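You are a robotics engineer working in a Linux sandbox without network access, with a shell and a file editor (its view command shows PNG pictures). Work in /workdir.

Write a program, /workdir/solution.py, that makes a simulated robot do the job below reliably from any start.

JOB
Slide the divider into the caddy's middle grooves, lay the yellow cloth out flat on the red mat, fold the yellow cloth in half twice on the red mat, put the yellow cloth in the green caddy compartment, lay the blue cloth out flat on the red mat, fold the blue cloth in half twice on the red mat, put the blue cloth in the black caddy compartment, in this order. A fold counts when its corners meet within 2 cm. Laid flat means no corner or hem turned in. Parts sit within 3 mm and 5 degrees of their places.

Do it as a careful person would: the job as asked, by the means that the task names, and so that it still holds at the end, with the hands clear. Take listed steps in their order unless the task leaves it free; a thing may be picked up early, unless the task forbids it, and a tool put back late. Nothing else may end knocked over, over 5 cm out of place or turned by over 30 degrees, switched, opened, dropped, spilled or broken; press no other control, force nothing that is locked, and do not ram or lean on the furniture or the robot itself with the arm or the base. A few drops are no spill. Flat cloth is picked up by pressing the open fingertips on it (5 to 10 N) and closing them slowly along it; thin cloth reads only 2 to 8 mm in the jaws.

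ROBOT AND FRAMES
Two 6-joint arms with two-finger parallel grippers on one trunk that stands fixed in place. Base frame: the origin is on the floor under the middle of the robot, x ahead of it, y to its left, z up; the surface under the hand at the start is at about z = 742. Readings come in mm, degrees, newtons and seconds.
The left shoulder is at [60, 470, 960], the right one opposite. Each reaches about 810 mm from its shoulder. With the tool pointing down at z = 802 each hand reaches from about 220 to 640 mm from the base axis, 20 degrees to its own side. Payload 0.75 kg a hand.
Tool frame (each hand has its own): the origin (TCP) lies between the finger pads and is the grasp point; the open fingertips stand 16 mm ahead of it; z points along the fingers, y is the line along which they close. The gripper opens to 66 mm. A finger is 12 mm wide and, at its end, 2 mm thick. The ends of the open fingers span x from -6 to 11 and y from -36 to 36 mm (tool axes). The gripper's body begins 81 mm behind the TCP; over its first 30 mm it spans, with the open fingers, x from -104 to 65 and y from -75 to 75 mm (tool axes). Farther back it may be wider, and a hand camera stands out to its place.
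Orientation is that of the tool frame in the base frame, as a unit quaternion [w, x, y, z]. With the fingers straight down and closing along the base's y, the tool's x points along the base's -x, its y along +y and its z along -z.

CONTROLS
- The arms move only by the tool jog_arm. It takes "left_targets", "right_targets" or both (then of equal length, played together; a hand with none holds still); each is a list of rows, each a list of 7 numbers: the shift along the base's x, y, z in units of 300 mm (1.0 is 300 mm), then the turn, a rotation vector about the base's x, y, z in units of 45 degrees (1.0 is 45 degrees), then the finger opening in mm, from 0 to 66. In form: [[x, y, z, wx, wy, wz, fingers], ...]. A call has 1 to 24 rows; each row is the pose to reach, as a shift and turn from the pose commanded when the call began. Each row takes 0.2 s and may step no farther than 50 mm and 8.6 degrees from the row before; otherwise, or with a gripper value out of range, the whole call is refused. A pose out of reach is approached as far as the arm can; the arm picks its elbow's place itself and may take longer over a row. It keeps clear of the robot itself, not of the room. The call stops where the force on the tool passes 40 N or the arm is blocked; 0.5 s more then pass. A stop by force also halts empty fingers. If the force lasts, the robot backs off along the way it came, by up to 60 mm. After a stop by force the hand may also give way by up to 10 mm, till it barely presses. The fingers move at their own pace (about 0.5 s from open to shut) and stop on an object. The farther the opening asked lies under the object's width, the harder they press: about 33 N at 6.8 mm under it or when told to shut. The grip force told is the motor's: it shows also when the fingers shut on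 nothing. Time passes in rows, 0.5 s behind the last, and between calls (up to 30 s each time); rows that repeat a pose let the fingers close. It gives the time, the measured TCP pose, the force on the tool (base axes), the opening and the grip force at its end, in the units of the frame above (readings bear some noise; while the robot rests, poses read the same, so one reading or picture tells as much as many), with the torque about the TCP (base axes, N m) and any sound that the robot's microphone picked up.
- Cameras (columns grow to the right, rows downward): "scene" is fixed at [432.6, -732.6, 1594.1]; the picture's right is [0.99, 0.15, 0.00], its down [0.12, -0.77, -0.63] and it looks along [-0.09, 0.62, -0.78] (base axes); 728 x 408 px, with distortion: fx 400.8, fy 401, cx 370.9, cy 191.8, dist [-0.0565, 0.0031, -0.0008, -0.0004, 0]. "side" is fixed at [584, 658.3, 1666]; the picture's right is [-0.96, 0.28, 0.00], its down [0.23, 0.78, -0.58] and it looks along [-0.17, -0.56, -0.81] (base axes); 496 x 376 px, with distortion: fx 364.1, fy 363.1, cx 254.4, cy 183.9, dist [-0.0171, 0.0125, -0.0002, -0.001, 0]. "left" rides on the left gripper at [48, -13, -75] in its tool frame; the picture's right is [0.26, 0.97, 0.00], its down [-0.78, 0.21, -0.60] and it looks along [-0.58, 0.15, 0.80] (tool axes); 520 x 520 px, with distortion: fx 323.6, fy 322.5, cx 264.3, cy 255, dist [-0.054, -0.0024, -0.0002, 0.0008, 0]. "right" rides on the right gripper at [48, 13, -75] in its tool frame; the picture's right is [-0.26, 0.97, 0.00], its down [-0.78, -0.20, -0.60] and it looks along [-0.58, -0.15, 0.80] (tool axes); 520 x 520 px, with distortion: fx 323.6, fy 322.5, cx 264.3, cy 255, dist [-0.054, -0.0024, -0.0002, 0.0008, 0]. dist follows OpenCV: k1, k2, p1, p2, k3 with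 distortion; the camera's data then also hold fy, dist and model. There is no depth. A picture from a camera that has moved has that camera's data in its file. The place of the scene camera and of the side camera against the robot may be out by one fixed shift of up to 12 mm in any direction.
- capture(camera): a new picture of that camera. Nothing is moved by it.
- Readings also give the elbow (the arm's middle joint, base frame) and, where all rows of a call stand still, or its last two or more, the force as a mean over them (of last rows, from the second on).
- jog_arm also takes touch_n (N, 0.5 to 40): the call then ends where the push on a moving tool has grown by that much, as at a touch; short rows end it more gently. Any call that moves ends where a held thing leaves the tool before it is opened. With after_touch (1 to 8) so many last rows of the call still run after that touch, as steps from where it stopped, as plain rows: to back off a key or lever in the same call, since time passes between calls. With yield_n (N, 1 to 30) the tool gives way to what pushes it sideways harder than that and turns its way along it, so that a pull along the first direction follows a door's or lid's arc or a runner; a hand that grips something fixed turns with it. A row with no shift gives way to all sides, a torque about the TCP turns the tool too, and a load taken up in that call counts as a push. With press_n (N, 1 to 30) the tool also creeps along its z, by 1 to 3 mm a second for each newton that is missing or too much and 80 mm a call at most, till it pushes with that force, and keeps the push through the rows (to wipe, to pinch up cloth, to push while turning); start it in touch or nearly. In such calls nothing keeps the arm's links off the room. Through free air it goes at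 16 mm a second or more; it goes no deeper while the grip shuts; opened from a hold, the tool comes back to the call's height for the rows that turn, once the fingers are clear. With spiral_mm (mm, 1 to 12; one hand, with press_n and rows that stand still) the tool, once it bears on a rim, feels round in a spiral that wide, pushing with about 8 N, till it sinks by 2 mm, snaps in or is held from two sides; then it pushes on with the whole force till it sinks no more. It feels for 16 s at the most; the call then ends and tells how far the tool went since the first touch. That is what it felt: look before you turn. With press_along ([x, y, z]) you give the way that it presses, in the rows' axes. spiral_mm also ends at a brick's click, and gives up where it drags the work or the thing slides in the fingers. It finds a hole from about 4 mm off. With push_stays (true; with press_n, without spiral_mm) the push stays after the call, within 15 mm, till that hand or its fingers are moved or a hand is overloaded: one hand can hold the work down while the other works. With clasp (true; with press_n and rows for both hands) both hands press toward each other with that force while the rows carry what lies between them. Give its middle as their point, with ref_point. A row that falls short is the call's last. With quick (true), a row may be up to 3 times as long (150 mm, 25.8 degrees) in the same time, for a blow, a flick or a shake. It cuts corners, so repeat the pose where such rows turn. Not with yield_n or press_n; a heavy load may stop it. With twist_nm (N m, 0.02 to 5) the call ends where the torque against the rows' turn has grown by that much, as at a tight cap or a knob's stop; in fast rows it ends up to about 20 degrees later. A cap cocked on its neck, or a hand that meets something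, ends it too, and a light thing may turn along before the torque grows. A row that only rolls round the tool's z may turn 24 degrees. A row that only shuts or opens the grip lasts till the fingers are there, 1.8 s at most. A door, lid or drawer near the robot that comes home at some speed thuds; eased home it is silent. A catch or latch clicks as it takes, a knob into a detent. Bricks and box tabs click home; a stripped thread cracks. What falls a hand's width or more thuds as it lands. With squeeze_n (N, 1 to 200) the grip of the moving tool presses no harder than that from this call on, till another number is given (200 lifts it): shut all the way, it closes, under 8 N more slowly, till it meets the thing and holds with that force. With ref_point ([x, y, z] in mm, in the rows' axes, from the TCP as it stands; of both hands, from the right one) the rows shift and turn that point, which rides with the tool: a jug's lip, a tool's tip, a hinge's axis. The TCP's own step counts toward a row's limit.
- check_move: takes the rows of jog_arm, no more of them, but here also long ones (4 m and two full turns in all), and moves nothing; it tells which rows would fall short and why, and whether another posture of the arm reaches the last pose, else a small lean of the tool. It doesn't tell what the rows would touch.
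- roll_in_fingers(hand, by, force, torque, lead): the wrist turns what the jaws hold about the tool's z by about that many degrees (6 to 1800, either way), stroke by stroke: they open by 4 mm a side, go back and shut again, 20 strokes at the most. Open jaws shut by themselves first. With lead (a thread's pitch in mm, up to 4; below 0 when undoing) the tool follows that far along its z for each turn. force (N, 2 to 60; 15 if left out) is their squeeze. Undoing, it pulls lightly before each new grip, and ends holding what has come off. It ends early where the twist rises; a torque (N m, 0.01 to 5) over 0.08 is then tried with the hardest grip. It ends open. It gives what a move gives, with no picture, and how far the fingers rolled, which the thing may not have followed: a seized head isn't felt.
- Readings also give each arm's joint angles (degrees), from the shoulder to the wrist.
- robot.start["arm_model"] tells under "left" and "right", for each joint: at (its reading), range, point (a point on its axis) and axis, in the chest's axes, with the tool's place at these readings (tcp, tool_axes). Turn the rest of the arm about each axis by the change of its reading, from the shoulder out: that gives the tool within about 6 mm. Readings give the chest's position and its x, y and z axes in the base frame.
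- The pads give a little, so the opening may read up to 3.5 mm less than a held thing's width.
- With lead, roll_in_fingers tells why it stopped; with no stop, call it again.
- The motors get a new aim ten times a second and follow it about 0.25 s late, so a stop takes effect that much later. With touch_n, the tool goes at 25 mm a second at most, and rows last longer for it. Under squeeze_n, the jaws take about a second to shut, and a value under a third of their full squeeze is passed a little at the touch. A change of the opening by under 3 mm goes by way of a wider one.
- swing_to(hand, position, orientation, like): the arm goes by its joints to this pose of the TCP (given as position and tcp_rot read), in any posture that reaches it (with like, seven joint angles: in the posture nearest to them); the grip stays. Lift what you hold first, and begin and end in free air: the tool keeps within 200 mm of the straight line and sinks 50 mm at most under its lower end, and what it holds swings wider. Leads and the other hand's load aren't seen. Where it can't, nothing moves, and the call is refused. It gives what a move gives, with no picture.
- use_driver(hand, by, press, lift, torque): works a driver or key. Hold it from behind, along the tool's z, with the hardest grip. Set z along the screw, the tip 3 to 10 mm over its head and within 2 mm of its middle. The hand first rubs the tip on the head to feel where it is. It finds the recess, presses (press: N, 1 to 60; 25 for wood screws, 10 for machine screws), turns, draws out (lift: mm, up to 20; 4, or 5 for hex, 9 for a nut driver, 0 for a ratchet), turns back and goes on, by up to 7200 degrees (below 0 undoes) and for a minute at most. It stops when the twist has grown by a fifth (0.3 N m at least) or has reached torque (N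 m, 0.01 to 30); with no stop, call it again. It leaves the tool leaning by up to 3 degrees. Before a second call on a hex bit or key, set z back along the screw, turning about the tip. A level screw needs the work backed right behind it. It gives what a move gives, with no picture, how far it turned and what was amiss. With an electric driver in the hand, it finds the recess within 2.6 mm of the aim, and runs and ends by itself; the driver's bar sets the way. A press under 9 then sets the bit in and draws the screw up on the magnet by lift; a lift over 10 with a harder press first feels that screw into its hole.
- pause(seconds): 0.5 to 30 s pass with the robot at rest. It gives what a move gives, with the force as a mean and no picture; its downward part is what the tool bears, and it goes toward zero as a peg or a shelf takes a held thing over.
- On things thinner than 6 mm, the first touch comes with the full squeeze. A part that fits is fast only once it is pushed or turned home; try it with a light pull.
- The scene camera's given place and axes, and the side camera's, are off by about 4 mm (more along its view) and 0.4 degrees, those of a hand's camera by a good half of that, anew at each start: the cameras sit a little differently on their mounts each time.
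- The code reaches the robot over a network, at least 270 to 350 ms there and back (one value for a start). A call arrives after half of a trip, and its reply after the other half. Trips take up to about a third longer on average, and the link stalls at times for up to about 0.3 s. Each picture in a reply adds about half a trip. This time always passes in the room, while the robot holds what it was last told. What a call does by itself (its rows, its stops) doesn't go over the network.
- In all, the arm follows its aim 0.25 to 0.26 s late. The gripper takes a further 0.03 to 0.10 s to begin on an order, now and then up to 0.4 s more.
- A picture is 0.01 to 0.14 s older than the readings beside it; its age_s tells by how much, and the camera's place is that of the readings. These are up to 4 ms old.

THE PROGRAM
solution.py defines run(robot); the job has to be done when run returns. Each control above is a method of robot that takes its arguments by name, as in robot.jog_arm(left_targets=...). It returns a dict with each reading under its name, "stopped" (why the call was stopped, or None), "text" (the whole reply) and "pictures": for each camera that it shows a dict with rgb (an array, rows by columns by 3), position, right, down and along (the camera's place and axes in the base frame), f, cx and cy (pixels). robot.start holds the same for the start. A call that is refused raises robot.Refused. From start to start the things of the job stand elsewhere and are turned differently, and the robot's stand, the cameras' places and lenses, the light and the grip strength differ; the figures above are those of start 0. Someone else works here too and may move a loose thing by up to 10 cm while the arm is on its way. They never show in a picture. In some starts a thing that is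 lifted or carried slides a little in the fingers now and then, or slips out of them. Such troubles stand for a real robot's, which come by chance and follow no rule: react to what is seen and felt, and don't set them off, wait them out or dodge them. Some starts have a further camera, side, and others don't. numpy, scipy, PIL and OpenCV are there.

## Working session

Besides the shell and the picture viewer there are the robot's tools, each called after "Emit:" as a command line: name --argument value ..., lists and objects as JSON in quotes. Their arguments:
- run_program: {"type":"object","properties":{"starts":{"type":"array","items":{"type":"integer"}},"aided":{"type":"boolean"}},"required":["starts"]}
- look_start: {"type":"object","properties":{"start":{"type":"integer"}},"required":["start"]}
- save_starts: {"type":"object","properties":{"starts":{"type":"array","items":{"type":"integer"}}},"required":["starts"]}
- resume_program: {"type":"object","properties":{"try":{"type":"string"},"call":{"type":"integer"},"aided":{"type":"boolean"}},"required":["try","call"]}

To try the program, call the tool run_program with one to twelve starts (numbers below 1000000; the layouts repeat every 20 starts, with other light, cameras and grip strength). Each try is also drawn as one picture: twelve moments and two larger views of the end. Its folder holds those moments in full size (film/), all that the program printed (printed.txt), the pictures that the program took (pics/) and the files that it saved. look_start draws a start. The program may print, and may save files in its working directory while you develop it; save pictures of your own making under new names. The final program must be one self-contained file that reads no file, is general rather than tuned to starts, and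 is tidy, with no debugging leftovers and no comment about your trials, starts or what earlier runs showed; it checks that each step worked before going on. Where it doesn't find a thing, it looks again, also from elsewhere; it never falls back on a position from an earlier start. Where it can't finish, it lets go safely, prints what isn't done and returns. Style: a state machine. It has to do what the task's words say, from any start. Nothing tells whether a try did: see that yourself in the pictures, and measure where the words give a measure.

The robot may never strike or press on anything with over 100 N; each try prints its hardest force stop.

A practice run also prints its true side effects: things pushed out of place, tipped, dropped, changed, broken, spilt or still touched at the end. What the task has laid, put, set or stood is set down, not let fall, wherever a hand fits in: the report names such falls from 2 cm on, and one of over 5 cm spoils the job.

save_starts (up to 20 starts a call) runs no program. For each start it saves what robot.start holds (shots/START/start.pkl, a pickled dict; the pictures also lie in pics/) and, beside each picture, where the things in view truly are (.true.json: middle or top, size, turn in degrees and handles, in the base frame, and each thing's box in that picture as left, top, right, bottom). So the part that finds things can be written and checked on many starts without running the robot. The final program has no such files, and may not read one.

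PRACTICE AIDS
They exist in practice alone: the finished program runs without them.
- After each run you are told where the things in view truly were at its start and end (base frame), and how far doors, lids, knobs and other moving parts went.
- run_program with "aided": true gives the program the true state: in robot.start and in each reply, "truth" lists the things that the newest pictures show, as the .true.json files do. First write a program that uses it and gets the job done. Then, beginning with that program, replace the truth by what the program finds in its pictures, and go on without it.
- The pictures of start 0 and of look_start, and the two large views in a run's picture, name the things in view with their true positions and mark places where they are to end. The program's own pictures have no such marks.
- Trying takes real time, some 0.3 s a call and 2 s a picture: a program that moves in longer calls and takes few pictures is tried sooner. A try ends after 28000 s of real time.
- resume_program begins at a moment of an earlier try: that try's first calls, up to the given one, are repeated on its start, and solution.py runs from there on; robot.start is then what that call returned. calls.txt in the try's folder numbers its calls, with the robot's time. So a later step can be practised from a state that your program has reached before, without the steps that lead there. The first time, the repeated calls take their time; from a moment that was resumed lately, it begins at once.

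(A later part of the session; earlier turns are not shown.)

Emit:
run_program --starts '[108,109,110,111,112,113,114,115,116,117,118,119]' --aided true

```text
start 108: the program ran to its end; ended at 457 s after 201 calls; force stops 0; side effects: none; picture: runs/020_start108/film.png
truly, at the start (base frame, mm): divider middle [326.0, -246.0, 770.0], turned -8.0 degrees; yellow cloth middle [319.0, 320.0, 761.0]; red mat top [400.0, 0.0, 742.0], turned -90.0 degrees; green caddy compartment top [297.0, -405.0, 747.0], turned -90.0 degrees; blue cloth middle [538.0, 335.0, 757.0]; black caddy compartment top [513.0, -405.0, 747.0], turned -90.0 degrees; slotted rest middle [326.0, -246.0, 749.0], turned -8.0 degrees; wooden caddy middle [405.0, -405.0, 761.0], turned -90.0 degrees
truly, at the end (base frame, mm): divider middle [325.0, -248.0, 770.0], turned -8.0 degrees; yellow cloth middle [301.0, -415.0, 753.0]; red mat top [400.0, 0.0, 742.0], turned -90.0 degrees; green caddy compartment top [297.0, -405.0, 747.0], turned -90.0 degrees; blue cloth middle [540.0, 336.0, 756.0]; black caddy compartment top [513.0, -405.0, 747.0], turned -90.0 degrees; wooden caddy middle [405.0, -405.0, 761.0], turned -90.0 degrees; slotted rest middle [326.0, -246.0, 749.0], turned -8.0 degrees; battery tea light middle [270.0, -660.0, 758.0], turned -90.0 degrees; toadstool roof middle [440.0, -715.0, 768.0], turned -90.0 degrees
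Not done: laying out, folding and stowing the blue cloth

start 109: the program ran to its end; ended at 449 s after 173 calls; force stops 0; side effects: none; picture: runs/020_start109/film.png
truly, at the start (base frame, mm): divider middle [356.0, -261.0, 770.0], turned 1.0 degrees; yellow cloth middle [319.0, 320.0, 761.0]; red mat top [400.0, 0.0, 742.0], turned -90.0 degrees; green caddy compartment top [297.0, -405.0, 747.0], turned -90.0 degrees; blue cloth middle [538.0, 335.0, 757.0]; black caddy compartment top [513.0, -405.0, 747.0], turned -90.0 degrees; slotted rest middle [356.0, -261.0, 749.0], turned 1.0 degrees; wooden caddy middle [405.0, -405.0, 761.0], turned -90.0 degrees
truly, at the end (base frame, mm): divider middle [356.0, -261.0, 770.0], turned 1.0 degrees; yellow cloth middle [564.0, -64.0, 754.0]; red mat top [400.0, 0.0, 742.0], turned -90.0 degrees; green caddy compartment top [297.0, -405.0, 747.0], turned -90.0 degrees; blue cloth middle [538.0, 335.0, 757.0]; black caddy compartment top [513.0, -405.0, 747.0], turned -90.0 degrees; wooden caddy middle [405.0, -405.0, 761.0], turned -90.0 degrees; slotted rest middle [356.0, -261.0, 749.0], turned 1.0 degrees; battery tea light middle [270.0, -660.0, 758.0], turned -90.0 degrees; toadstool roof middle [440.0, -715.0, 768.0], turned -90.0 degrees
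Not done: laying out, folding and stowing the yellow cloth; laying out, folding and stowing the blue cloth

start 110: the program ran to its end; ended at 440 s after 198 calls; force stops 0; side effects: none; picture: runs/020_start110/film.png
truly, at the start (base frame, mm): divider middle [356.0, -254.0, 770.0], turned -8.0 degrees; yellow cloth middle [319.0, 320.0, 761.0]; red mat top [400.0, 0.0, 742.0], turned -90.0 degrees; green caddy compartment top [297.0, -405.0, 747.0], turned -90.0 degrees; blue cloth middle [538.0, 335.0, 757.0]; black caddy compartment top [513.0, -405.0, 747.0], turned -90.0 degrees; slotted rest middle [356.0, -254.0, 749.0], turned -8.0 degrees; wooden caddy middle [405.0, -405.0, 761.0], turned -90.0 degrees
truly, at the end (base frame, mm): divider middle [355.0, -258.0, 770.0], turned -10.0 degrees; yellow cloth middle [376.0, -48.0, 761.0]; red mat top [400.0, 0.0, 742.0], turned -90.0 degrees; green caddy compartment top [297.0, -405.0, 747.0], turned -90.0 degrees; blue cloth middle [538.0, 335.0, 757.0]; black caddy compartment top [513.0, -405.0, 747.0], turned -90.0 degrees; wooden caddy middle [405.0, -405.0, 761.0], turned -90.0 degrees; slotted rest middle [356.0, -255.0, 749.0], turned -10.0 degrees; battery tea light middle [270.0, -660.0, 758.0], turned -90.0 degrees; toadstool roof middle [440.0, -715.0, 768.0], turned -90.0 degrees
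Not done: laying out, folding and stowing the yellow cloth; laying out, folding and stowing the blue cloth

start 111: the program ran to its end; ended at 441 s after 170 calls; force stops 0; side effects: none; picture: runs/020_start111/film.png
truly, at the start (base frame, mm): divider middle [333.0, -190.0, 770.0], turned 1.0 degrees; yellow cloth middle [369.0, 370.0, 761.0]; red mat top [450.0, 50.0, 742.0], turned -90.0 degrees; green caddy compartment top [347.0, -355.0, 747.0], turned -90.0 degrees; blue cloth middle [588.0, 385.0, 757.0]; black caddy compartment top [563.0, -355.0, 747.0], turned -90.0 degrees; slotted rest middle [333.0, -190.0, 749.0], turned 1.0 degrees; wooden caddy middle [455.0, -355.0, 761.0], turned -90.0 degrees
truly, at the end (base frame, mm): divider middle [333.0, -190.0, 770.0], turned 1.0 degrees; yellow cloth middle [556.0, -2.0, 758.0]; red mat top [450.0, 50.0, 742.0], turned -90.0 degrees; green caddy compartment top [347.0, -355.0, 747.0], turned -90.0 degrees; blue cloth middle [588.0, 385.0, 757.0]; black caddy compartment top [563.0, -355.0, 747.0], turned -90.0 degrees; wooden caddy middle [455.0, -355.0, 761.0], turned -90.0 degrees; slotted rest middle [333.0, -190.0, 749.0], turned 1.0 degrees; battery tea light middle [320.0, -610.0, 758.0], turned -90.0 degrees; toadstool roof middle [490.0, -665.0, 768.0], turned -90.0 degrees; house wall middle [320.0, -705.0, 771.0], turned -90.0 degrees
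Not done: laying out, folding and stowing the yellow cloth; laying out, folding and stowing the blue cloth

start 112: the program ran to its end; ended at 442 s after 215 calls; force stops 0; side effects: none; picture: runs/020_start112/film.png
truly, at the start (base frame, mm): divider middle [296.0, -251.0, 770.0], turned 8.0 degrees; yellow cloth middle [319.0, 320.0, 761.0]; red mat top [400.0, 0.0, 742.0], turned -90.0 degrees; green caddy compartment top [297.0, -405.0, 747.0], turned -90.0 degrees; blue cloth middle [538.0, 335.0, 757.0]; black caddy compartment top [513.0, -405.0, 747.0], turned -90.0 degrees; slotted rest middle [296.0, -251.0, 749.0], turned 8.0 degrees; wooden caddy middle [405.0, -405.0, 761.0], turned -90.0 degrees
truly, at the end (base frame, mm): divider middle [296.0, -251.0, 770.0], turned 8.0 degrees; yellow cloth middle [430.0, 10.0, 743.0]; red mat top [400.0, 0.0, 742.0], turned -90.0 degrees; green caddy compartment top [297.0, -405.0, 747.0], turned -90.0 degrees; blue cloth middle [538.0, 335.0, 757.0]; black caddy compartment top [513.0, -405.0, 747.0], turned -90.0 degrees; wooden caddy middle [405.0, -405.0, 761.0], turned -90.0 degrees; slotted rest middle [296.0, -251.0, 749.0], turned 8.0 degrees; battery tea light middle [270.0, -660.0, 758.0], turned -90.0 degrees; toadstool roof middle [440.0, -715.0, 768.0], turned -90.0 degrees
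Not done: laying out, folding and stowing the yellow cloth; laying out, folding and stowing the blue cloth

start 113: the program ran to its end; ended at 440 s after 172 calls; force stops 0; side effects: none; picture: runs/020_start113/film.png
truly, at the start (base frame, mm): divider middle [336.0, -243.0, 770.0], turned 5.0 degrees; yellow cloth middle [369.0, 320.0, 761.0]; red mat top [450.0, 0.0, 742.0], turned -90.0 degrees; green caddy compartment top [347.0, -405.0, 747.0], turned -90.0 degrees; blue cloth middle [588.0, 335.0, 757.0]; black caddy compartment top [563.0, -405.0, 747.0], turned -90.0 degrees; slotted rest middle [336.0, -243.0, 749.0], turned 5.0 degrees; wooden caddy middle [455.0, -405.0, 761.0], turned -90.0 degrees
truly, at the end (base frame, mm): divider middle [336.0, -243.0, 770.0], turned 5.0 degrees; yellow cloth middle [530.0, -40.0, 753.0]; red mat top [450.0, 0.0, 742.0], turned -90.0 degrees; green caddy compartment top [347.0, -405.0, 747.0], turned -90.0 degrees; blue cloth middle [588.0, 335.0, 757.0]; black caddy compartment top [563.0, -405.0, 747.0], turned -90.0 degrees; wooden caddy middle [455.0, -405.0, 761.0], turned -90.0 degrees; slotted rest middle [336.0, -243.0, 749.0], turned 5.0 degrees; battery tea light middle [320.0, -660.0, 758.0], turned -90.0 degrees
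Not done: laying out, folding and stowing the yellow cloth; laying out, folding and stowing the blue cloth

start 114: the program ran to its end; ended at 437 s after 189 calls; force stops 0; side effects: none; picture: runs/020_start114/film.png
truly, at the start (base frame, mm): divider middle [423.0, -242.0, 770.0], turned -3.0 degrees; yellow cloth middle [319.0, 320.0, 761.0]; red mat top [400.0, 0.0, 742.0], turned -90.0 degrees; green caddy compartment top [297.0, -405.0, 747.0], turned -90.0 degrees; blue cloth middle [538.0, 335.0, 757.0]; black caddy compartment top [513.0, -405.0, 747.0], turned -90.0 degrees; slotted rest middle [423.0, -242.0, 749.0], turned -3.0 degrees; wooden caddy middle [405.0, -405.0, 761.0], turned -90.0 degrees
truly, at the end (base frame, mm): divider middle [423.0, -242.0, 770.0], turned -3.0 degrees; yellow cloth middle [475.0, 27.0, 744.0]; red mat top [400.0, 0.0, 742.0], turned -90.0 degrees; green caddy compartment top [297.0, -405.0, 747.0], turned -90.0 degrees; blue cloth middle [538.0, 335.0, 757.0]; black caddy compartment top [513.0, -405.0, 747.0], turned -90.0 degrees; wooden caddy middle [405.0, -405.0, 761.0], turned -90.0 degrees; slotted rest middle [423.0, -242.0, 749.0], turned -3.0 degrees; battery tea light middle [270.0, -660.0, 758.0], turned -90.0 degrees
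Not done: laying out, folding and stowing the yellow cloth; laying out, folding and stowing the blue cloth

start 115: the program ran to its end; ended at 482 s after 216 calls; force stops 0; side effects: none; picture: runs/020_start115/film.png
truly, at the start (base frame, mm): divider middle [369.0, -237.0, 770.0], turned 0.0 degrees; yellow cloth middle [319.0, 320.0, 761.0]; red mat top [400.0, 0.0, 742.0], turned -90.0 degrees; green caddy compartment top [297.0, -405.0, 747.0], turned -90.0 degrees; blue cloth middle [538.0, 335.0, 757.0]; black caddy compartment top [513.0, -405.0, 747.0], turned -90.0 degrees; slotted rest middle [369.0, -237.0, 749.0], turned 0.0 degrees; wooden caddy middle [405.0, -405.0, 761.0], turned -90.0 degrees
truly, at the end (base frame, mm): divider middle [369.0, -237.0, 770.0], turned 0.0 degrees; yellow cloth middle [389.0, -6.0, 744.0]; red mat top [400.0, 0.0, 742.0], turned -90.0 degrees; green caddy compartment top [297.0, -405.0, 747.0], turned -90.0 degrees; blue cloth middle [538.0, 335.0, 757.0]; black caddy compartment top [513.0, -405.0, 747.0], turned -90.0 degrees; wooden caddy middle [405.0, -405.0, 761.0], turned -90.0 degrees; slotted rest middle [369.0, -237.0, 749.0], turned 0.0 degrees; battery tea light middle [270.0, -660.0, 758.0], turned -90.0 degrees; toadstool roof middle [440.0, -715.0, 768.0], turned -90.0 degrees
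Not done: laying out, folding and stowing the yellow cloth; laying out, folding and stowing the blue cloth

start 116: the program ran to its end; ended at 544 s after 250 calls; force stops 0; side effects: none; picture: runs/020_start116/film.png
truly, at the start (base frame, mm): divider middle [321.0, -254.0, 770.0], turned 9.0 degrees; yellow cloth middle [319.0, 320.0, 761.0]; red mat top [400.0, 0.0, 742.0], turned -90.0 degrees; green caddy compartment top [297.0, -405.0, 747.0], turned -90.0 degrees; blue cloth middle [538.0, 335.0, 757.0]; black caddy compartment top [513.0, -405.0, 747.0], turned -90.0 degrees; slotted rest middle [321.0, -254.0, 749.0], turned 9.0 degrees
truly, at the end (base frame, mm): divider middle [321.0, -254.0, 770.0], turned 9.0 degrees; yellow cloth middle [282.0, -408.0, 753.0]; green caddy compartment top [297.0, -405.0, 747.0], turned -90.0 degrees; blue cloth middle [538.0, 335.0, 757.0]; black caddy compartment top [513.0, -405.0, 747.0], turned -90.0 degrees; wooden caddy middle [405.0, -405.0, 761.0], turned -90.0 degrees; slotted rest middle [321.0, -254.0, 749.0], turned 9.0 degrees; battery tea light middle [270.0, -660.0, 758.0], turned -90.0 degrees; toadstool roof middle [440.0, -715.0, 768.0], turned -90.0 degrees
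Not done: laying out, folding and stowing the yellow cloth; laying out, folding and stowing the blue cloth

start 117: the program ran to its end; ended at 460 s after 179 calls; force stops 0; side effects: none; picture: runs/020_start117/film.png
truly, at the start (base frame, mm): divider middle [344.0, -245.0, 770.0], turned -1.0 degrees; yellow cloth middle [319.0, 320.0, 761.0]; red mat top [400.0, 0.0, 742.0], turned -90.0 degrees; green caddy compartment top [297.0, -405.0, 747.0], turned -90.0 degrees; blue cloth middle [538.0, 335.0, 757.0]; black caddy compartment top [513.0, -405.0, 747.0], turned -90.0 degrees; slotted rest middle [344.0, -245.0, 749.0], turned -1.0 degrees; wooden caddy middle [405.0, -405.0, 761.0], turned -90.0 degrees
truly, at the end (base frame, mm): divider middle [344.0, -245.0, 770.0], turned -1.0 degrees; yellow cloth middle [354.0, 17.0, 749.0]; red mat top [400.0, 0.0, 742.0], turned -90.0 degrees; green caddy compartment top [297.0, -405.0, 747.0], turned -90.0 degrees; blue cloth middle [538.0, 335.0, 757.0]; black caddy compartment top [513.0, -405.0, 747.0], turned -90.0 degrees; wooden caddy middle [405.0, -405.0, 761.0], turned -90.0 degrees; slotted rest middle [344.0, -245.0, 749.0], turned -1.0 degrees; battery tea light middle [270.0, -660.0, 758.0], turned -90.0 degrees; toadstool roof middle [440.0, -715.0, 768.0], turned -90.0 degrees
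Not done: laying out, folding and stowing the yellow cloth; laying out, folding and stowing the blue cloth

start 118: the program ran to its end; ended at 453 s after 183 calls; force stops 0; side effects: none; picture: runs/020_start118/film.png
truly, at the start (base frame, mm): divider middle [372.0, -246.0, 770.0], turned -3.0 degrees; yellow cloth middle [319.0, 320.0, 761.0]; red mat top [400.0, 0.0, 742.0], turned -90.0 degrees; green caddy compartment top [297.0, -405.0, 747.0], turned -90.0 degrees; blue cloth middle [538.0, 335.0, 757.0]; black caddy compartment top [513.0, -405.0, 747.0], turned -90.0 degrees; slotted rest middle [372.0, -246.0, 749.0], turned -3.0 degrees; wooden caddy middle [405.0, -405.0, 761.0], turned -90.0 degrees
truly, at the end (base frame, mm): divider middle [372.0, -246.0, 770.0], turned -3.0 degrees; yellow cloth middle [486.0, 30.0, 751.0]; red mat top [400.0, 0.0, 742.0], turned -90.0 degrees; green caddy compartment top [297.0, -405.0, 747.0], turned -90.0 degrees; blue cloth middle [538.0, 335.0, 757.0]; black caddy compartment top [513.0, -405.0, 747.0], turned -90.0 degrees; wooden caddy middle [405.0, -405.0, 761.0], turned -90.0 degrees; slotted rest middle [372.0, -246.0, 749.0], turned -3.0 degrees; battery tea light middle [270.0, -660.0, 758.0], turned -90.0 degrees
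Not done: laying out, folding and stowing the yellow cloth; laying out, folding and stowing the blue cloth

start 119: the program ran to its end; ended at 450 s after 161 calls; force stops 0; side effects: none; picture: runs/020_start119/film.png
truly, at the start (base frame, mm): divider middle [347.0, -206.0, 770.0], turned 0.0 degrees; yellow cloth middle [369.0, 370.0, 761.0]; red mat top [450.0, 50.0, 742.0], turned -90.0 degrees; green caddy compartment top [347.0, -355.0, 747.0], turned -90.0 degrees; blue cloth middle [588.0, 385.0, 757.0]; black caddy compartment top [563.0, -355.0, 747.0], turned -90.0 degrees; slotted rest middle [347.0, -206.0, 749.0], turned 0.0 degrees
truly, at the end (base frame, mm): divider middle [347.0, -206.0, 770.0], turned 0.0 degrees; yellow cloth middle [508.0, 59.0, 756.0]; red mat top [450.0, 50.0, 742.0], turned -90.0 degrees; green caddy compartment top [347.0, -355.0, 747.0], turned -90.0 degrees; blue cloth middle [588.0, 385.0, 757.0]; black caddy compartment top [563.0, -355.0, 747.0], turned -90.0 degrees; wooden caddy middle [455.0, -355.0, 761.0], turned -90.0 degrees; slotted rest middle [347.0, -206.0, 749.0], turned 0.0 degrees; battery tea light middle [320.0, -610.0, 758.0], turned -90.0 degrees; toadstool roof middle [490.0, -665.0, 768.0], turned -90.0 degrees; house wall middle [320.0, -705.0, 771.0], turned -90.0 degrees
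Not done: laying out, folding and stowing the yellow cloth; laying out, folding and stowing the blue cloth
```

```bash
cd /workdir; cat dev/flow.py; python3 dev/flow.py 020 2>&1 | cut -c1-1500
```

```text
import sys,re,glob
run=sys.argv[1]
ks=eval(sys.argv[2]) if len(sys.argv)>2 else sorted(int(d.split('start')[-1]) for d in glob.glob('/workdir/runs/%s_start*'%run))
for k in ks:
    out=[];last=None
    for l in open('/workdir/runs/%s_start%d/trace.txt'%(run,k)):
        if l.startswith('=='):
            m=re.match(r'== (\w):(\S+) -> (\S+) t=(\d+) real=(\d+) ?(.*)',l)
            name=m.group(2).replace('take_','').replace('inspect','I').replace('draw_out','draw').replace('neighbour','nb').replace('smooth','sm')
            out.append((m.group(1).upper()+': ' if m.group(1)!=last else '')+name+('('+m.group(6).strip()+')' if m.group(6).strip() else '')); last=m.group(1); t=m.group(4),m.group(5)
        elif 'Error' in l: out.append(l.strip())
    print(k,' '.join(out),'t=%s real=%s'%t)
Traceback (most recent call last):
  File "/workdir/dev/flow.py", line 9, in <module>
    name=m.group(2).replace('take_','').replace('inspect','I').replace('draw_out','draw').replace('neighbour','nb').replace('smooth','sm')
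         ^^^^^^^
AttributeError: 'NoneType' object has no attribute 'group'
```

```bash
cd /workdir; sed -i 's/^            name=m.group(2)/            if not m: out.append(l[3:].strip()); continue\n            name=m.group(2)/' dev/flow.py; python3 dev/flow.py 020 2>&1 | sed 's/np.float64//g' | cut -c1-1500
```

```text
108 D: find_mat1 Y: I1(25k [150 183 175 141] m57 r27) any1 draw1 tail1((1.1, (-0.1), 288)) draw2 tail2((2.8, (0.5), 331)) draw3 tail3((2.3, (0.5), 302)) draw4 tail4((1.5, (-0.2), 337)) nb1 I2(73k [293 257 294 247] m8 r6) sm1 I3(78k [293 271 293 265] m10 r7) unroll1 I4(87k [297 295 296 297] m5 r4) pull1 I5(88k [299 297 294 299] m5 r3) fold_once1 check_once1(45.5k [293 147 292 144] b[ 7  2  6 10]) fold_twice1 check_twice1(22.9k [143 148 150 128] b[17  9  4  7]) stow1 check_stowed1(24.1k [163 121 153 148] b[17  5 10  9]) check_stowed1 B: I1(28k [180 144 128 191] m22 r28) any1 CLOCK draw1 t=444 real=1658
109 D: find_mat1 Y: I1(24k [153 177 169 145] m51 r26) any1 draw1 tail1((1.2, (-0.2), 281)) draw2 tail2((1.0, (-0.2), 322)) nb1 draw3 I2(24k [151 190 225  66] m36 r45) any2 I3(12k [ 92 211 126  64] m50 r21) any3 draw4 tail3((0.5, (-0.1), 291)) draw5 tail4((3.9, (-0.3), 351)) draw6 tail5((3.5, (7.8), 346)) draw7 tail6((8.8, (1.4), 368)) draw8 tail7((2.6, (4.7), 359)) draw9 tail8((2.5, (0.8), 360)) draw10 tail9((6.0, (1.3), 352)) draw11 tail10((1.3, (7.6), 365)) I4(28k [154 455 240 107] m68 r27) any4 draw12 CLOCK tail11 t=442 real=1813
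110 D: find_mat1 Y: I1(25k [158 188 181 146] m60 r27) any1 draw1 tail1((1.1, (-0.2), 293)) draw2 tail2((3.3, (1.1), 307)) draw3 tail3((3.1, (0.9), 332)) draw4 tail4((1.5, (-0.2), 343)) nb1 I2(75k [290 248 293 270] m10 r10) sm1 I3(78k [285 280 301 257] m12 r11) unroll1 I4(87k [295 294 299 295] m13 r9) pull1 I5(88k [298 300 297 298] m6 r4) fold_once1 check_once1(44.4k [139 297 144 295] b[ 4  5  5 20]) y:fold_twice1 -> check_twice t=341 check_twice1(22.0k [143 119 143 141] b[34  4  5  6]) stow1 check_stowed1(22.1k [152 178  79 175] b[ 9 17  6  9]) fetch1 I6(14k [108 148 143  78] m16 r20) CLOCK any2 t=431 real=1678
111 D: find_mat1 Y: I1(25k [155 186 178 144] m59 r27) any1 draw1 tail1((0.9, (0.6), 267)) draw2 tail2((2.0, (0.9), 169)) draw3 tail3((3.1, (1.5), 233)) draw4 tail4((1.6, (-0.1), 241)) nb1 draw5 tail5((1.4, (-0.2), 219)) I2(26k [250 161 205 137] m49 r37) any2 draw6 tail6(None) draw7 tail7((2.6, (1.4), 175)) draw8 tail8(None) draw9 tail9(None) draw10 tail10(None) draw11 tail11((1.8, (0.1), 186)) draw12 CLOCK tail12 t=433 real=2097
112 D: find_mat1 Y: I1(25k [245 159 103 161] m31 r31) any1 draw1 tail1((1.1, (0.4), 293)) draw2 tail2((1.6, (-0.2), 316)) nb1 I2(66k [256 247 255 268] m22 r22) sm1 I3(70k [244 273 279 263] m23 r22) unroll1 I4(85k [282 295 301 292] m17 r12) pull1 I5(86k [287 300 298 294] m19 r14) unroll2 I6(87k [291 298 301 294] m19 r13) pull2 I7(88k [297 300 298 294] m19 r13) sm2 I8(76k [293 259 296 264] m18 r13) unroll3 I9(87k [295 296 298 293] m18 r13) pull3 I10(87k [298 298 297 293] m19 r14) unroll4 I11(88k [298 299 298 295] m18 r13) pull4 I12(88k [300 300 295 293] m18 r13) sm3 I13(77k [296 264 293 264] m18 r13) unroll5 I14(87k [297 296 298 294] m17 r12) pull5 I15(87k [299 300 297 293] m18 r13) unroll6 I16(87k [298 296 297 293] m16 r12) pull6 I17(87k [300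 299 296 293] m18 r13) CLOCK any2 t=432 real=1453
113 D: find_mat1 Y: I1(25k [156 187 180 145] m61 r27) any1 draw1 tail1((1.3, (-0.2), 276)) draw2 tail2((2.4, (0.9), 333)) draw3 tail3((2.4, (0.9), 346)) draw4 tail4((2.2, (-0.3), 358)) nb1 I2(75k [333 261 235 280] m35 r34) sm1 I3(78k [292 287 293 244] m24 r20) any2 draw5 tail5((1.0, (0.1), 377)) nb2 I4(41k [194 120 157 331] m5 r41) any3 draw6 tail6((1.4, (0.0), 295)) CLOCK draw7 t=430 real=1762
114 D: find_mat1 Y: I1(25k [155 184 176 146] m57 r27) any1 draw1 tail1((1.2, (-0.1), 284)) draw2 tail2((2.9, (1.0), 279)) draw3 tail3((2.7, (0.6), 316)) draw4 tail4((2.6, (0.6), 317)) draw5 tail5((2.1, (4.3), 268)) draw6 tail6((2.6, (0.8), 277)) draw7 tail7((2.6, (0.6), 309)) nb1 I2(75k [296 266 271 273] m15 r11) sm1 I3(72k [291 253 290 243] m14 r14) unroll1 I4(87k [299 291 298 297] m12 r8) pull1 I5(87k [298 296 294 296] m11 r8) unroll2 I6(88k [297 298 298 299] m12 r8) pull2 I7(88k [299 297 296 299] m12 r8) sm2 I8(73k [296 256 296 241] m13 r9) unroll3 CLOCK I9 t=430 real=1710
115 D: find_mat1 Y: I1(25k [158 186 182 147] m61 r27) any1 draw1 tail1((1.2, (0.1), 290)) draw2 tail2((2.6, (1.2), 273)) draw3 tail3((2.4, (0.6), 318)) draw4 tail4((2.0, (3.2), 330)) draw5 tail5((1.4, (-0.3), 332)) nb1 I2(78k [305 278 263 272] m21 r20) sm1 I3(73k [294 259 283 255] m16 r12) unroll1 I4(86k [295 295 293 296] m15 r10) pull1 I5(87k [297 300 293 298] m18 r12) unroll2 I6(88k [296 298 297 298] m15 r10) pull2 I7(88k [297 300 296 296] m14 r10) sm2 I8(77k [291 257 294 276] m16 r11) unroll3 I9(87k [295 297 297 295] m12 r8) pull3 I10(87k [295 300 295 298] m15 r10) unroll4 I11(88k [296 301 296 297] m14 r10) pull4 I12(88k [298 299 296 298] m15 r11) sm3 CLOCK I13 t=476 real=1680
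116 D: find_mat1 Y: I1(24k [150 182 171 145] m56 r27) any1 draw1 tail1((1.4, (1.7), 278)) draw2 tail2((2.7, (1.9), 279)) draw3 tail3((2.5, (2.5), 261)) draw4 tail4((1.1, (-0.1), 241)) draw5 tail5((1.6, (-0.1), 351)) nb1 I2(69k [264 212 265 308] m32 r32) sm1 I3(73k [236 261 308 283] m27 r27) unroll1 I4(81k [269 263 302 320] m24 r20) pull1 I5(81k [268 266 304 315] m18 r18) unroll2 I6(84k [280 291 300 297] m11 r8) pull2 I7(84k [284 291 300 290] m7 r10) sm2 I8(76k [287 270 296 257] m10 r8) unroll3 I9(88k [296 297 300 297] m6 r4) pull3 I10(88k [297 296 298 296] m7 r5) fold_once1 check_once1(44.3k [139 295 136 296] b[ 3  6  6 22]) y:fold_twice1 -> check_twice t=486 check_twice1(20.1k [146 110 138 134] b[15  5  6  6]) stow1 CLOCK check_stowed1 t=537 real=1934
117 D: find_mat1 Y: I1(25k [157 183 179 146] m58 r27) any1 draw1 tail1((1.3, (-0.2), 286)) draw2 tail2((2.5, (0.6), 327)) draw3 tail3((1.5, (0.7), 344)) draw4 tail4((2.7, (0.9), 326)) draw5 tail5((1.5, (0.3), 337)) nb1 I2(60k [225 359 237 195] m49 r51) any2 draw6 tail6((7.9, (1.5), 302)) draw7 tail7((1.0, (-0.1), 322)) draw8 tail8((2.9, (0.1), 307)) draw9 tail9((1.6, (1.3), 297)) draw10 tail10((1.3, (-0.2), 334)) nb2 CLOCK I3 t=451 real=1807
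118 D: find_mat1 Y: I1(24k [165 183 153 138] m45 r24) any1 draw1 tail1((1.1, (-0.2), 270)) draw2 tail2((3.2, (-0.4), 306)) draw3 tail3((2.4, (0.9), 330)) draw4 tail4((1.6, (0.8), 336)) draw5 tail5((1.4, (0.2), 304)) nb1 I2(63k [239 304 275 180] m32 r38) sm1 I3(60k [225 296 278 177] m34 r38) any2 draw6 tail6((1.2, (-0.2), 334)) draw7 tail7((6.2, (0.4), 333)) draw8 tail8((8.3, (0.0), 333)) draw9 tail9((2.8, (0.7), 289)) draw10 tail10((3.5, (-0.2), 353)) draw11 tail11((5.3, (0.4), 340)) draw12 tail12((5.2, (0.1), 329)) draw13 CLOCK tail13 t=444 real=1879
119 D: find_mat1 Y: I1(24k [154 179 172 148] m56 r27) any1 draw1 tail1((1.3, (-0.3), 284)) draw2 tail2((3.8, (1.5), 303)) draw3 tail3((2.6, (1.0), 327)) draw4 tail4((2.9, (1.1), 303)) draw5 tail5((2.6, (1.4), 289)) draw6 tail6((2.7, (1.1), 301)) draw7 tail7((1.5, (0.6), 294)) nb1 I2(41k [184 166 135 295] m17 r52) any2 draw8 tail8((2.1, (0.3), 268)) draw9 tail9((1.7, (0.6), 298)) draw10 tail10((2.1, (-0.3), 296)) draw11 CLOCK tail11 t=438 real=1838
```

```bash
cd /workdir/dev; cat charts2.py; cat show.py; cat zoom.py; rm -f ../pics/o.png; python3 charts2.py 020 "[108,110,113,114,115,117]" "take_tail[1-5]$" 5 0.5; ls ../pics/o.png
```

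```text
import sys; sys.path.insert(0,'/workdir/dev')
from charts import *
# inspect charts with the pinch marks of the state that follows
ims=[]
for k in eval(sys.argv[2]):
    run='/workdir/runs/%s_start%d'%(sys.argv[1],k); sts=states(run)
    for i,st in enumerate(sts):
        if any(re.search(t,st) for t in sys.argv[3].split(',')):
            nxt=sts[i+1] if i+1<len(sts) else st
            im=chart_img(run,st,scale=float(sys.argv[5]),marks_from=nxt)
            if im is not None:
                cv2.putText(im,'>'+nxt[2:],(5,im.shape[0]-8),0,0.6,(255,255,255),2); ims.append(im)
grid(ims,int(sys.argv[4]),'/workdir/pics/o.png')
import sys; sys.path.insert(0,'/workdir/dev')
from lib import *
def pics(run, pats, cams=None, half=330, centre=(450,20,880)):
    out=[]
    for k,p,r in caps(run):
        if any(re.search(t, r['tag']) for t in pats) and (cams is None or k in cams):
            im=p['rgb'][:,:,::-1].copy()
            if k in('scene','side'):
                u,v=proj(p,[centre])[0]; h=int(half*p['f']/np.linalg.norm(np.array(centre)-p['position']))
                im=cv2.getRectSubPix(im,(2*h,2*h),(float(u),float(v))); im=cv2.resize(im,(520,520),interpolation=cv2.INTER_CUBIC)
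            cv2.putText(im,'%s %s %s'%(run.split('start')[-1],k[:2],r['tag']),(5,28),0,0.95,(0,255,0),2)
            out.append(im)
    return out
import re
if __name__=='__main__':
    ims=[]
    for k in eval(sys.argv[2]):
        ims+=pics('/workdir/runs/%s_start%d'%(sys.argv[1],k),sys.argv[3].split(','),sys.argv[6].split(',') if len(sys.argv)>6 else None)
    grid(ims,int(sys.argv[4]),'/workdir/pics/o.png',int(sys.argv[5]))
import sys; sys.path.insert(0,'/workdir/dev')
from lib import *
import re
# zoom.py RUN start:tagRegex:cam ... -> crops round the middle of the picture
ims=[]
for spec in sys.argv[2:]:
    k,t,cam=spec.split(':',2)[0],spec.split(':')[1],spec.split(':')[2]
    for c,p,r in caps('/workdir/runs/%s_start%s'%(sys.argv[1],k)):
        if c==cam and re.search(t,r['tag']):
            im=p['rgb'][:,:,::-1].copy(); im=cv2.resize(im[110:370,130:390],(650,650),interpolation=cv2.INTER_CUBIC)
            cv2.putText(im,k+' '+r['tag'][:30],(5,25),0,0.8,(0,255,0),2); ims.append(im)
grid(ims,3,'/workdir/pics/o.png')
../pics/o.png
```

View /workdir/pics/o.png

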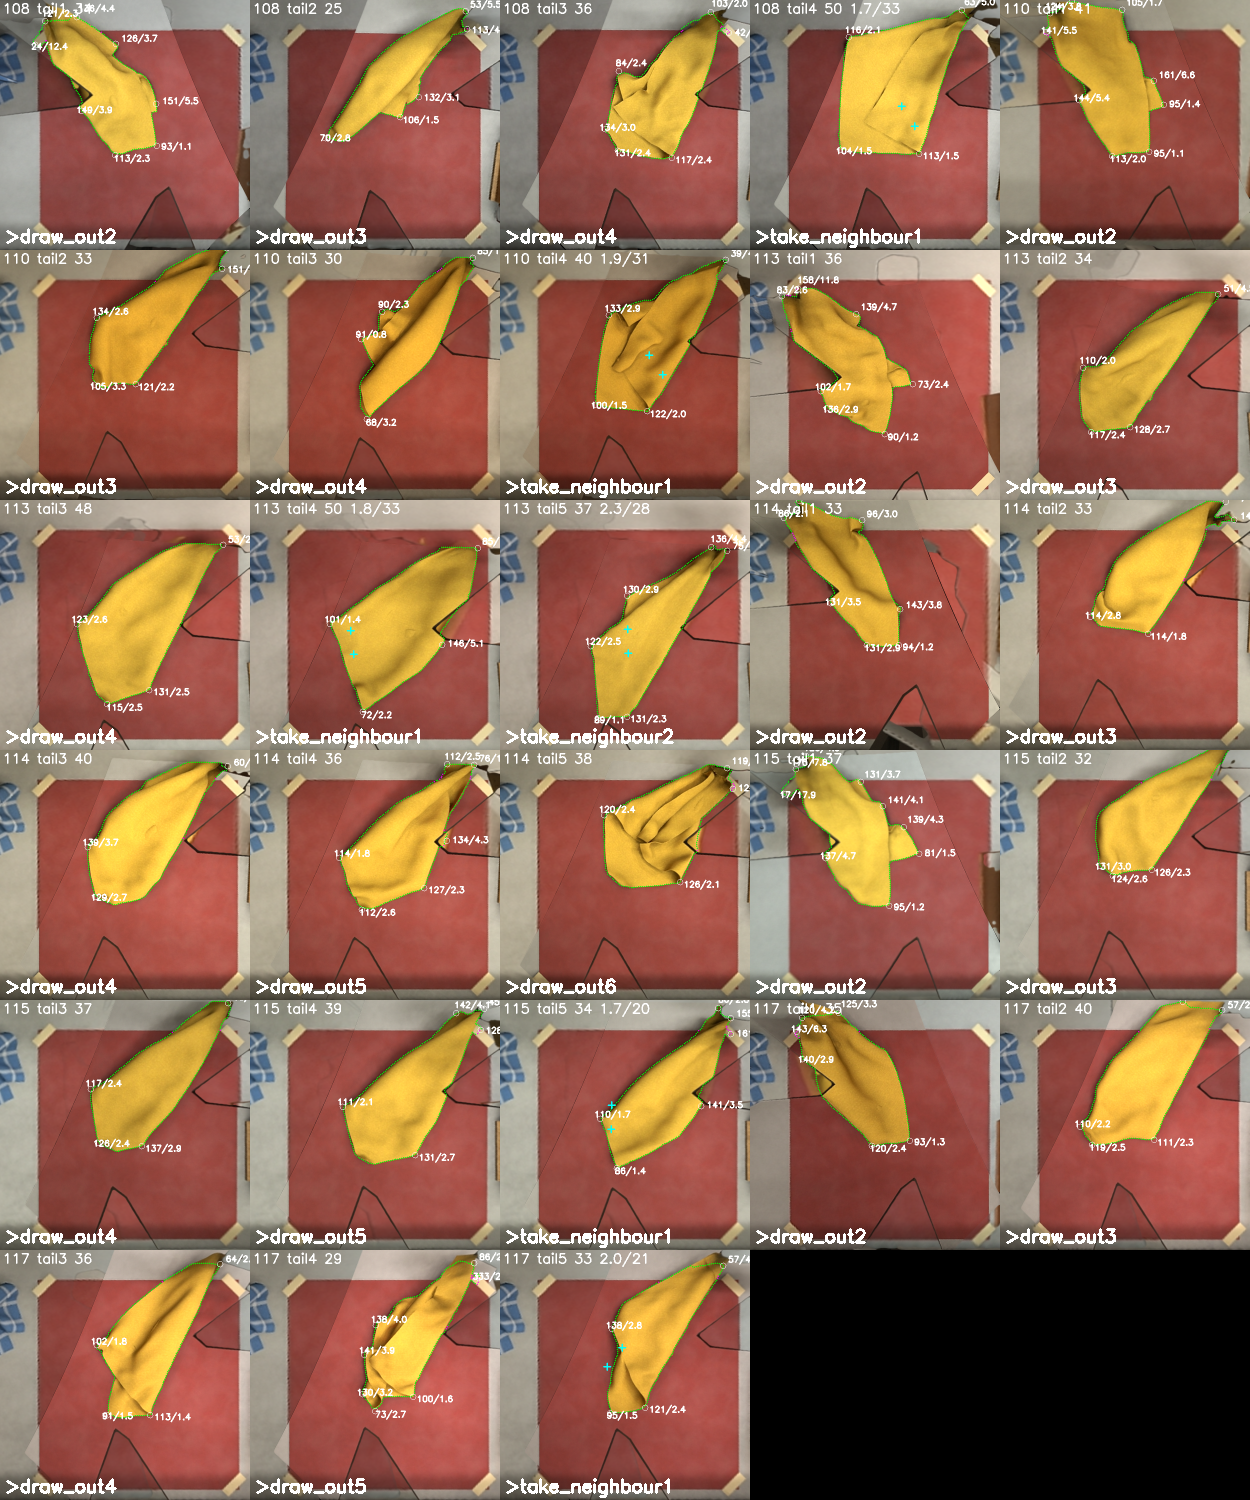

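```bash
cd /workdir; grep -E "draw_out[1-4] |PINCH" runs/020_start115/trace.txt | cut -c1-220; grep -E "draw_out[1-4] " runs/020_start111/trace.txt | cut -c1-220; sed -n 1,60p dev/e7.py
```

```text
#35 y:draw_out1 park t=57.0 n13   | r tip[ 350.4 -398.4 1035.5] aim[ 348.6 -401.3 1033.8] yaw46 lean[-0. -1.] F[5. 2. 2.] o66.0 g0
#36 y:draw_out1  t=62.7 n24   | l tip[ 271.7 -166.7 1120.7] aim[ 268.9 -168.  1133.4] yaw-183 lean[ 18. -50.] F[ 1. -0.  3.] o2.0 g33
#37 y:draw_out1  t=67.6 n19   | l tip[611.4 136.3 780.4] aim[623.3 134.1 783.2] yaw-184 lean[ 18. -11.] F[-11.   7.   2.] o1.9 g33
== y:draw_out1 -> take_tail t=68 real=201  
#49 y:draw_out2  t=102.6 n20   | r tip[ 267.4  177.4 1116.3] aim[ 263.6  174.4 1129. ] yaw-3 lean[16. 49.] F[ -4. -12.  -5.] o1.9 g26
#50 y:draw_out2  t=107.4 n19   | r tip[ 609.8 -127.3  789.4] aim[ 618.2 -127.6  781.9] yaw-3 lean[14. 11.] F[2. 1. 2.] o2.0 g26
== y:draw_out2 -> take_tail t=107 real=431  
#55 y:draw_out3 park t=116.8 n14   | l tip[ 350.8  401.9 1043.5] aim[ 348.1  401.7 1033.2] yaw-45 lean[1. 2.] F[ 5. -2.  3.] o65.9 g0
#56 y:draw_out3  t=122.4 n23   | r tip[ 271.4  175.1 1126.2] aim[ 264.6  172.6 1129. ] yaw63 lean[15. 50.] F[1. 5. 4.] o2.0 g25
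#57 y:draw_out3  t=127.2 n19   | r tip[ 613.6 -131.9  788.4] aim[ 619.2 -129.5  781.9] yaw62 lean[15. 11.] F[1. 0. 2.] o2.0 g26
== y:draw_out3 -> take_tail t=127 real=533  
#62 y:draw_out4 park t=137.3 n13   | l tip[ 349.   397.1 1036.8] aim[ 348.2  401.8 1033.3] yaw-46 lean[0. 1.] F[ 6. -2.  2.] o65.9 g0
#63 y:draw_out4  t=142.8 n23   | r tip[ 272.8  175.6 1129.7] aim[ 266.8  172.7 1128.9] yaw128 lean[15. 50.] F[0. 2. 2.] o2.0 g26
#64 y:draw_out4  t=147.6 n19   | r tip[ 612.5 -134.7  780.5] aim[ 621.4 -129.3  781.9] yaw126 lean[14. 10.] F[-12.  -7.   2.] o2.0 g26
== y:draw_out4 -> take_tail t=148 real=638  
#36 y:draw_out1  t=57.7 n23   | l tip[ 269.1 -137.7 1124.1] aim[ 267.4 -140.3 1138.7] yaw-177 lean[ 16. -42.] F[ 1. -4.  4.] o2.4 g24
#37 y:draw_out1 park t=61.4 n13   | r tip[ 350.8 -399.3 1037.5] aim[ 348.5 -401.4 1033.7] yaw46 lean[ 0. -1.] F[6. 2. 3.] o66.2 g0
#38 y:draw_out1  t=66.2 n18   | l tip[615.6 157.3 790.5] aim[620.9 156.6 785.3] yaw-176 lean[ 16. -11.] F[-2.  1.  2.] o2.4 g24
== y:draw_out1 -> take_tail t=66 real=229  
#50 y:draw_out2  t=105.3 n22   | r tip[ 265.3  195.9 1121.3] aim[ 261.6  195.  1138. ] yaw17 lean[19. 56.] F[ -4. -12.  -3.] o2.0 g13
#51 y:draw_out2  t=109.9 n18   | r tip[ 607.7 -104.8  794.6] aim[ 617.2 -102.5  785.8] yaw17 lean[21. 16.] F[2. 2. 2.] o2.0 g13
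== y:draw_out2 -> take_tail t=110 real=496  
#56 y:draw_out3 park t=118.5 n14   | l tip[ 350.7  401.  1035.9] aim[ 347.9  401.9 1032.8] yaw-45 lean[0. 1.] F[ 6. -1.  1.] o65.9 g0
#57 y:draw_out3  t=124.2 n24   | r tip[ 270.5  197.9 1137.8] aim[ 263.3  193.6 1138. ] yaw84 lean[18. 58.] F[-2. -3. -1.] o2.0 g13
#58 y:draw_out3  t=125.3 n1   | r tip[ 267.2  198.  1119.9] aim[ 263.3  193.6 1138. ] yaw83 lean[18. 57.] F[ 6. 17.  4.] o2.0 g14
#59 y:draw_out3  t=129.8 n18   | r tip[ 605.2 -110.7  798.8] aim[ 618.8 -103.9  785.8] yaw83 lean[20. 16.] F[-11.  -7.   3.] o2.0 g13
== y:draw_out3 -> take_tail t=130 real=640  
#64 y:draw_out4 park t=139.7 n14   | l tip[ 349.   397.1 1037. ] aim[ 347.9  401.9 1032.8] yaw-46 lean[-0.  1.] F[ 6. -2.  3.] o65.9 g0
#65 y:draw_out4  t=145.4 n24   | r tip[ 269.7  198.4 1134.8] aim[ 265.2  194.6 1138. ] yaw150 lean[18. 58.] F[ -4. -11.  -4.] o2.0 g14
#66 y:draw_out4  t=146.4 n1   | r tip[ 272.   198.5 1125.1] aim[ 265.2  194.6 1138. ] yaw149 lean[19. 57.] F[ 6. 15.  5.] o2.0 g13
#67 y:draw_out4  t=151.1 n18   | r tip[ 609.7 -109.6  807.9] aim[ 620.6 -102.8  785.9] yaw149 lean[22. 17.] F[-1. -0.  2.] o2.0 g13
== y:draw_out4 -> take_tail t=151 real=757  

def experiment(robot):
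    k = start_number(robot) % 12
    colour = 'yellow' if k % 2 == 0 else 'blue'
    V = dict(op=[40, 32, 26][k // 2 % 3], force=7, flip=k // 6, tight=k // 2 % 2, pics=1)
    rig, mat = calibrate(robot)
    L, R = rig.arms['left'], rig.arms['right']
    say(rig, 'variant', colour, V); print(colour, *V.values(), end=': ')
    checkpoint(rig, 'start', mat=mat.__dict__)
    for attempt in range(3):
        views = survey(rig, mat, {'left': over_mat(rig, mat, 'left', -70 if colour == 'yellow' else 110, 340, 1024, 90), 'right': over_mat(rig, mat, 'right', -30, 330, 1040, 90)}, 'S heap%d' % attempt, True)
        corner = min(Chart(mat, colour, views).corners(), key=lambda c: c.doubt - max(length(r - c.tip) for r in c.runs) / 80)
        turn_by = wrap(-70 - heading(corner.inward))
        held = get(rig, mat, colour, views, {'left': corner}, longer_first, 66, V, 'A', turn_by)
        if held: break
    else: return
    draw_out(rig, mat, colour, held['left'], held['left'].yaw + turn_by)
    anchor = rig.pose('left')
    for attempt in range(3):
        views = survey(rig, mat, {'right': over_mat(rig, mat, 'right', 0, 60, 1010, 90)}, 'S tail%d' % attempt, True)
        corner = min(Chart(mat, colour, views).corners(), key=lambda c: c.doubt - length(c.tip - anchor.tip[:2]) / 25)
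        if attempt == 0:
            print('tail %.0f' % length(corner.tip - anchor.tip[:2]), end=' ')
        got = get(rig, mat, colour, views, {'right': corner}, longer_first, V['op'], V, 'C')
        if got: break
    else: return
    chord = anchor.tip[:2] - got['right'].tip[:2]
    finals = {h: rig.pose(h).yaw + wrap(90 - heading(chord)) for h in HANDS}
    two_hand_lay(rig, mat, finals, length(chord), 250, 280, mat.origin[1] + 40, -330, 'L1')
    release(rig, ['left'], V, 'L1')
    anchor = rig.pose('right')
    for attempt in range(3):
        views = survey(rig, mat, {'left': over_mat(rig, mat, 'left', 30, 120, 1010, 110)}, 'S apex%d' % attempt, True)
        corner = min(Chart(mat, colour, views).corners(), key=lambda c: c.doubt + max(abs(length(c.tip - anchor.tip[:2]) - 270) - 30, 0) / 20 - (c.tip[0] - 280) / 150)
        if attempt == 0: checkpoint(rig, 'apex', mat=mat.__dict__); print('apex %.0f' % length(corner.tip - anchor.tip[:2]), end=' ')
        turn_by = wrap(90 - heading(corner.tip - anchor.tip[:2]))
        got = get(rig, mat, colour, views, {'left': corner}, longer_first, V['op'], V, 'D', turn_by)
        if got: break
    else: return
    chord = got['left'].tip[:2] - anchor.tip[:2]
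    finals = {'left': got['left'].yaw + wrap(90 - heading(chord)), 'right': anchor.yaw}
    span = np.clip(length(chord), L_SIDE - 2 * (V['op'] + 8), L_SIDE - 24)
    if V['flip']: two_hand_lay(rig, mat, finals, span, 280, 285, mat.origin[1] / 2, -370, 'L2')
    else: two_hand_lay(rig, mat, finals, span, 280, 625, mat.origin[1] / 2, 340, 'L2')
    release(rig, HANDS, V, 'L2')
    for n in range(2):
        views = survey(rig, mat, {h: over_mat(rig, mat, h) for h in HANDS}, 'S after%d' % n)
        checkpoint(rig, 'after%d' % n, mat=mat.__dict__)
        chart = Chart(mat, colour, views); print('area', chart.area // 1000, end=' ')
        pair = best_pair(chart)
        if pair is None or n == 1: return
        _, a, b = pair
        corners = {'left': a, 'right': b} if a.tip[1] > b.tip[1] else {'left': b, 'right': a}
        chord = unit(corners['left'].tip - corners['right'].tip)
        across = lambda c: sorted((0, 1), key=lambda e: abs(c.edges[e] @ chord)) + [0.5]
        held = get(rig, mat, colour, views, corners, across, V['op'], V, 'P', wrap(90 - heading(chord)))
        if len(held) < 2: return
        chord = held['left'].tip[:2] - held['right'].tip[:2]
        two_hand_lay(rig, mat, {h: held[h].yaw + wrap(90 - heading(chord)) for h in HANDS}, length(chord), 265, 290, mat.origin[1] / 2, -350, 'L3')
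        release(rig, HANDS, V, 'L3')
```

```bash
cd /workdir/dev; rm -f ../pics/o.png; python3 show.py 020 "[108,110,116]" "held,closeup" 5 330; ls ../pics/o.png
```

```text
../pics/o.png
```

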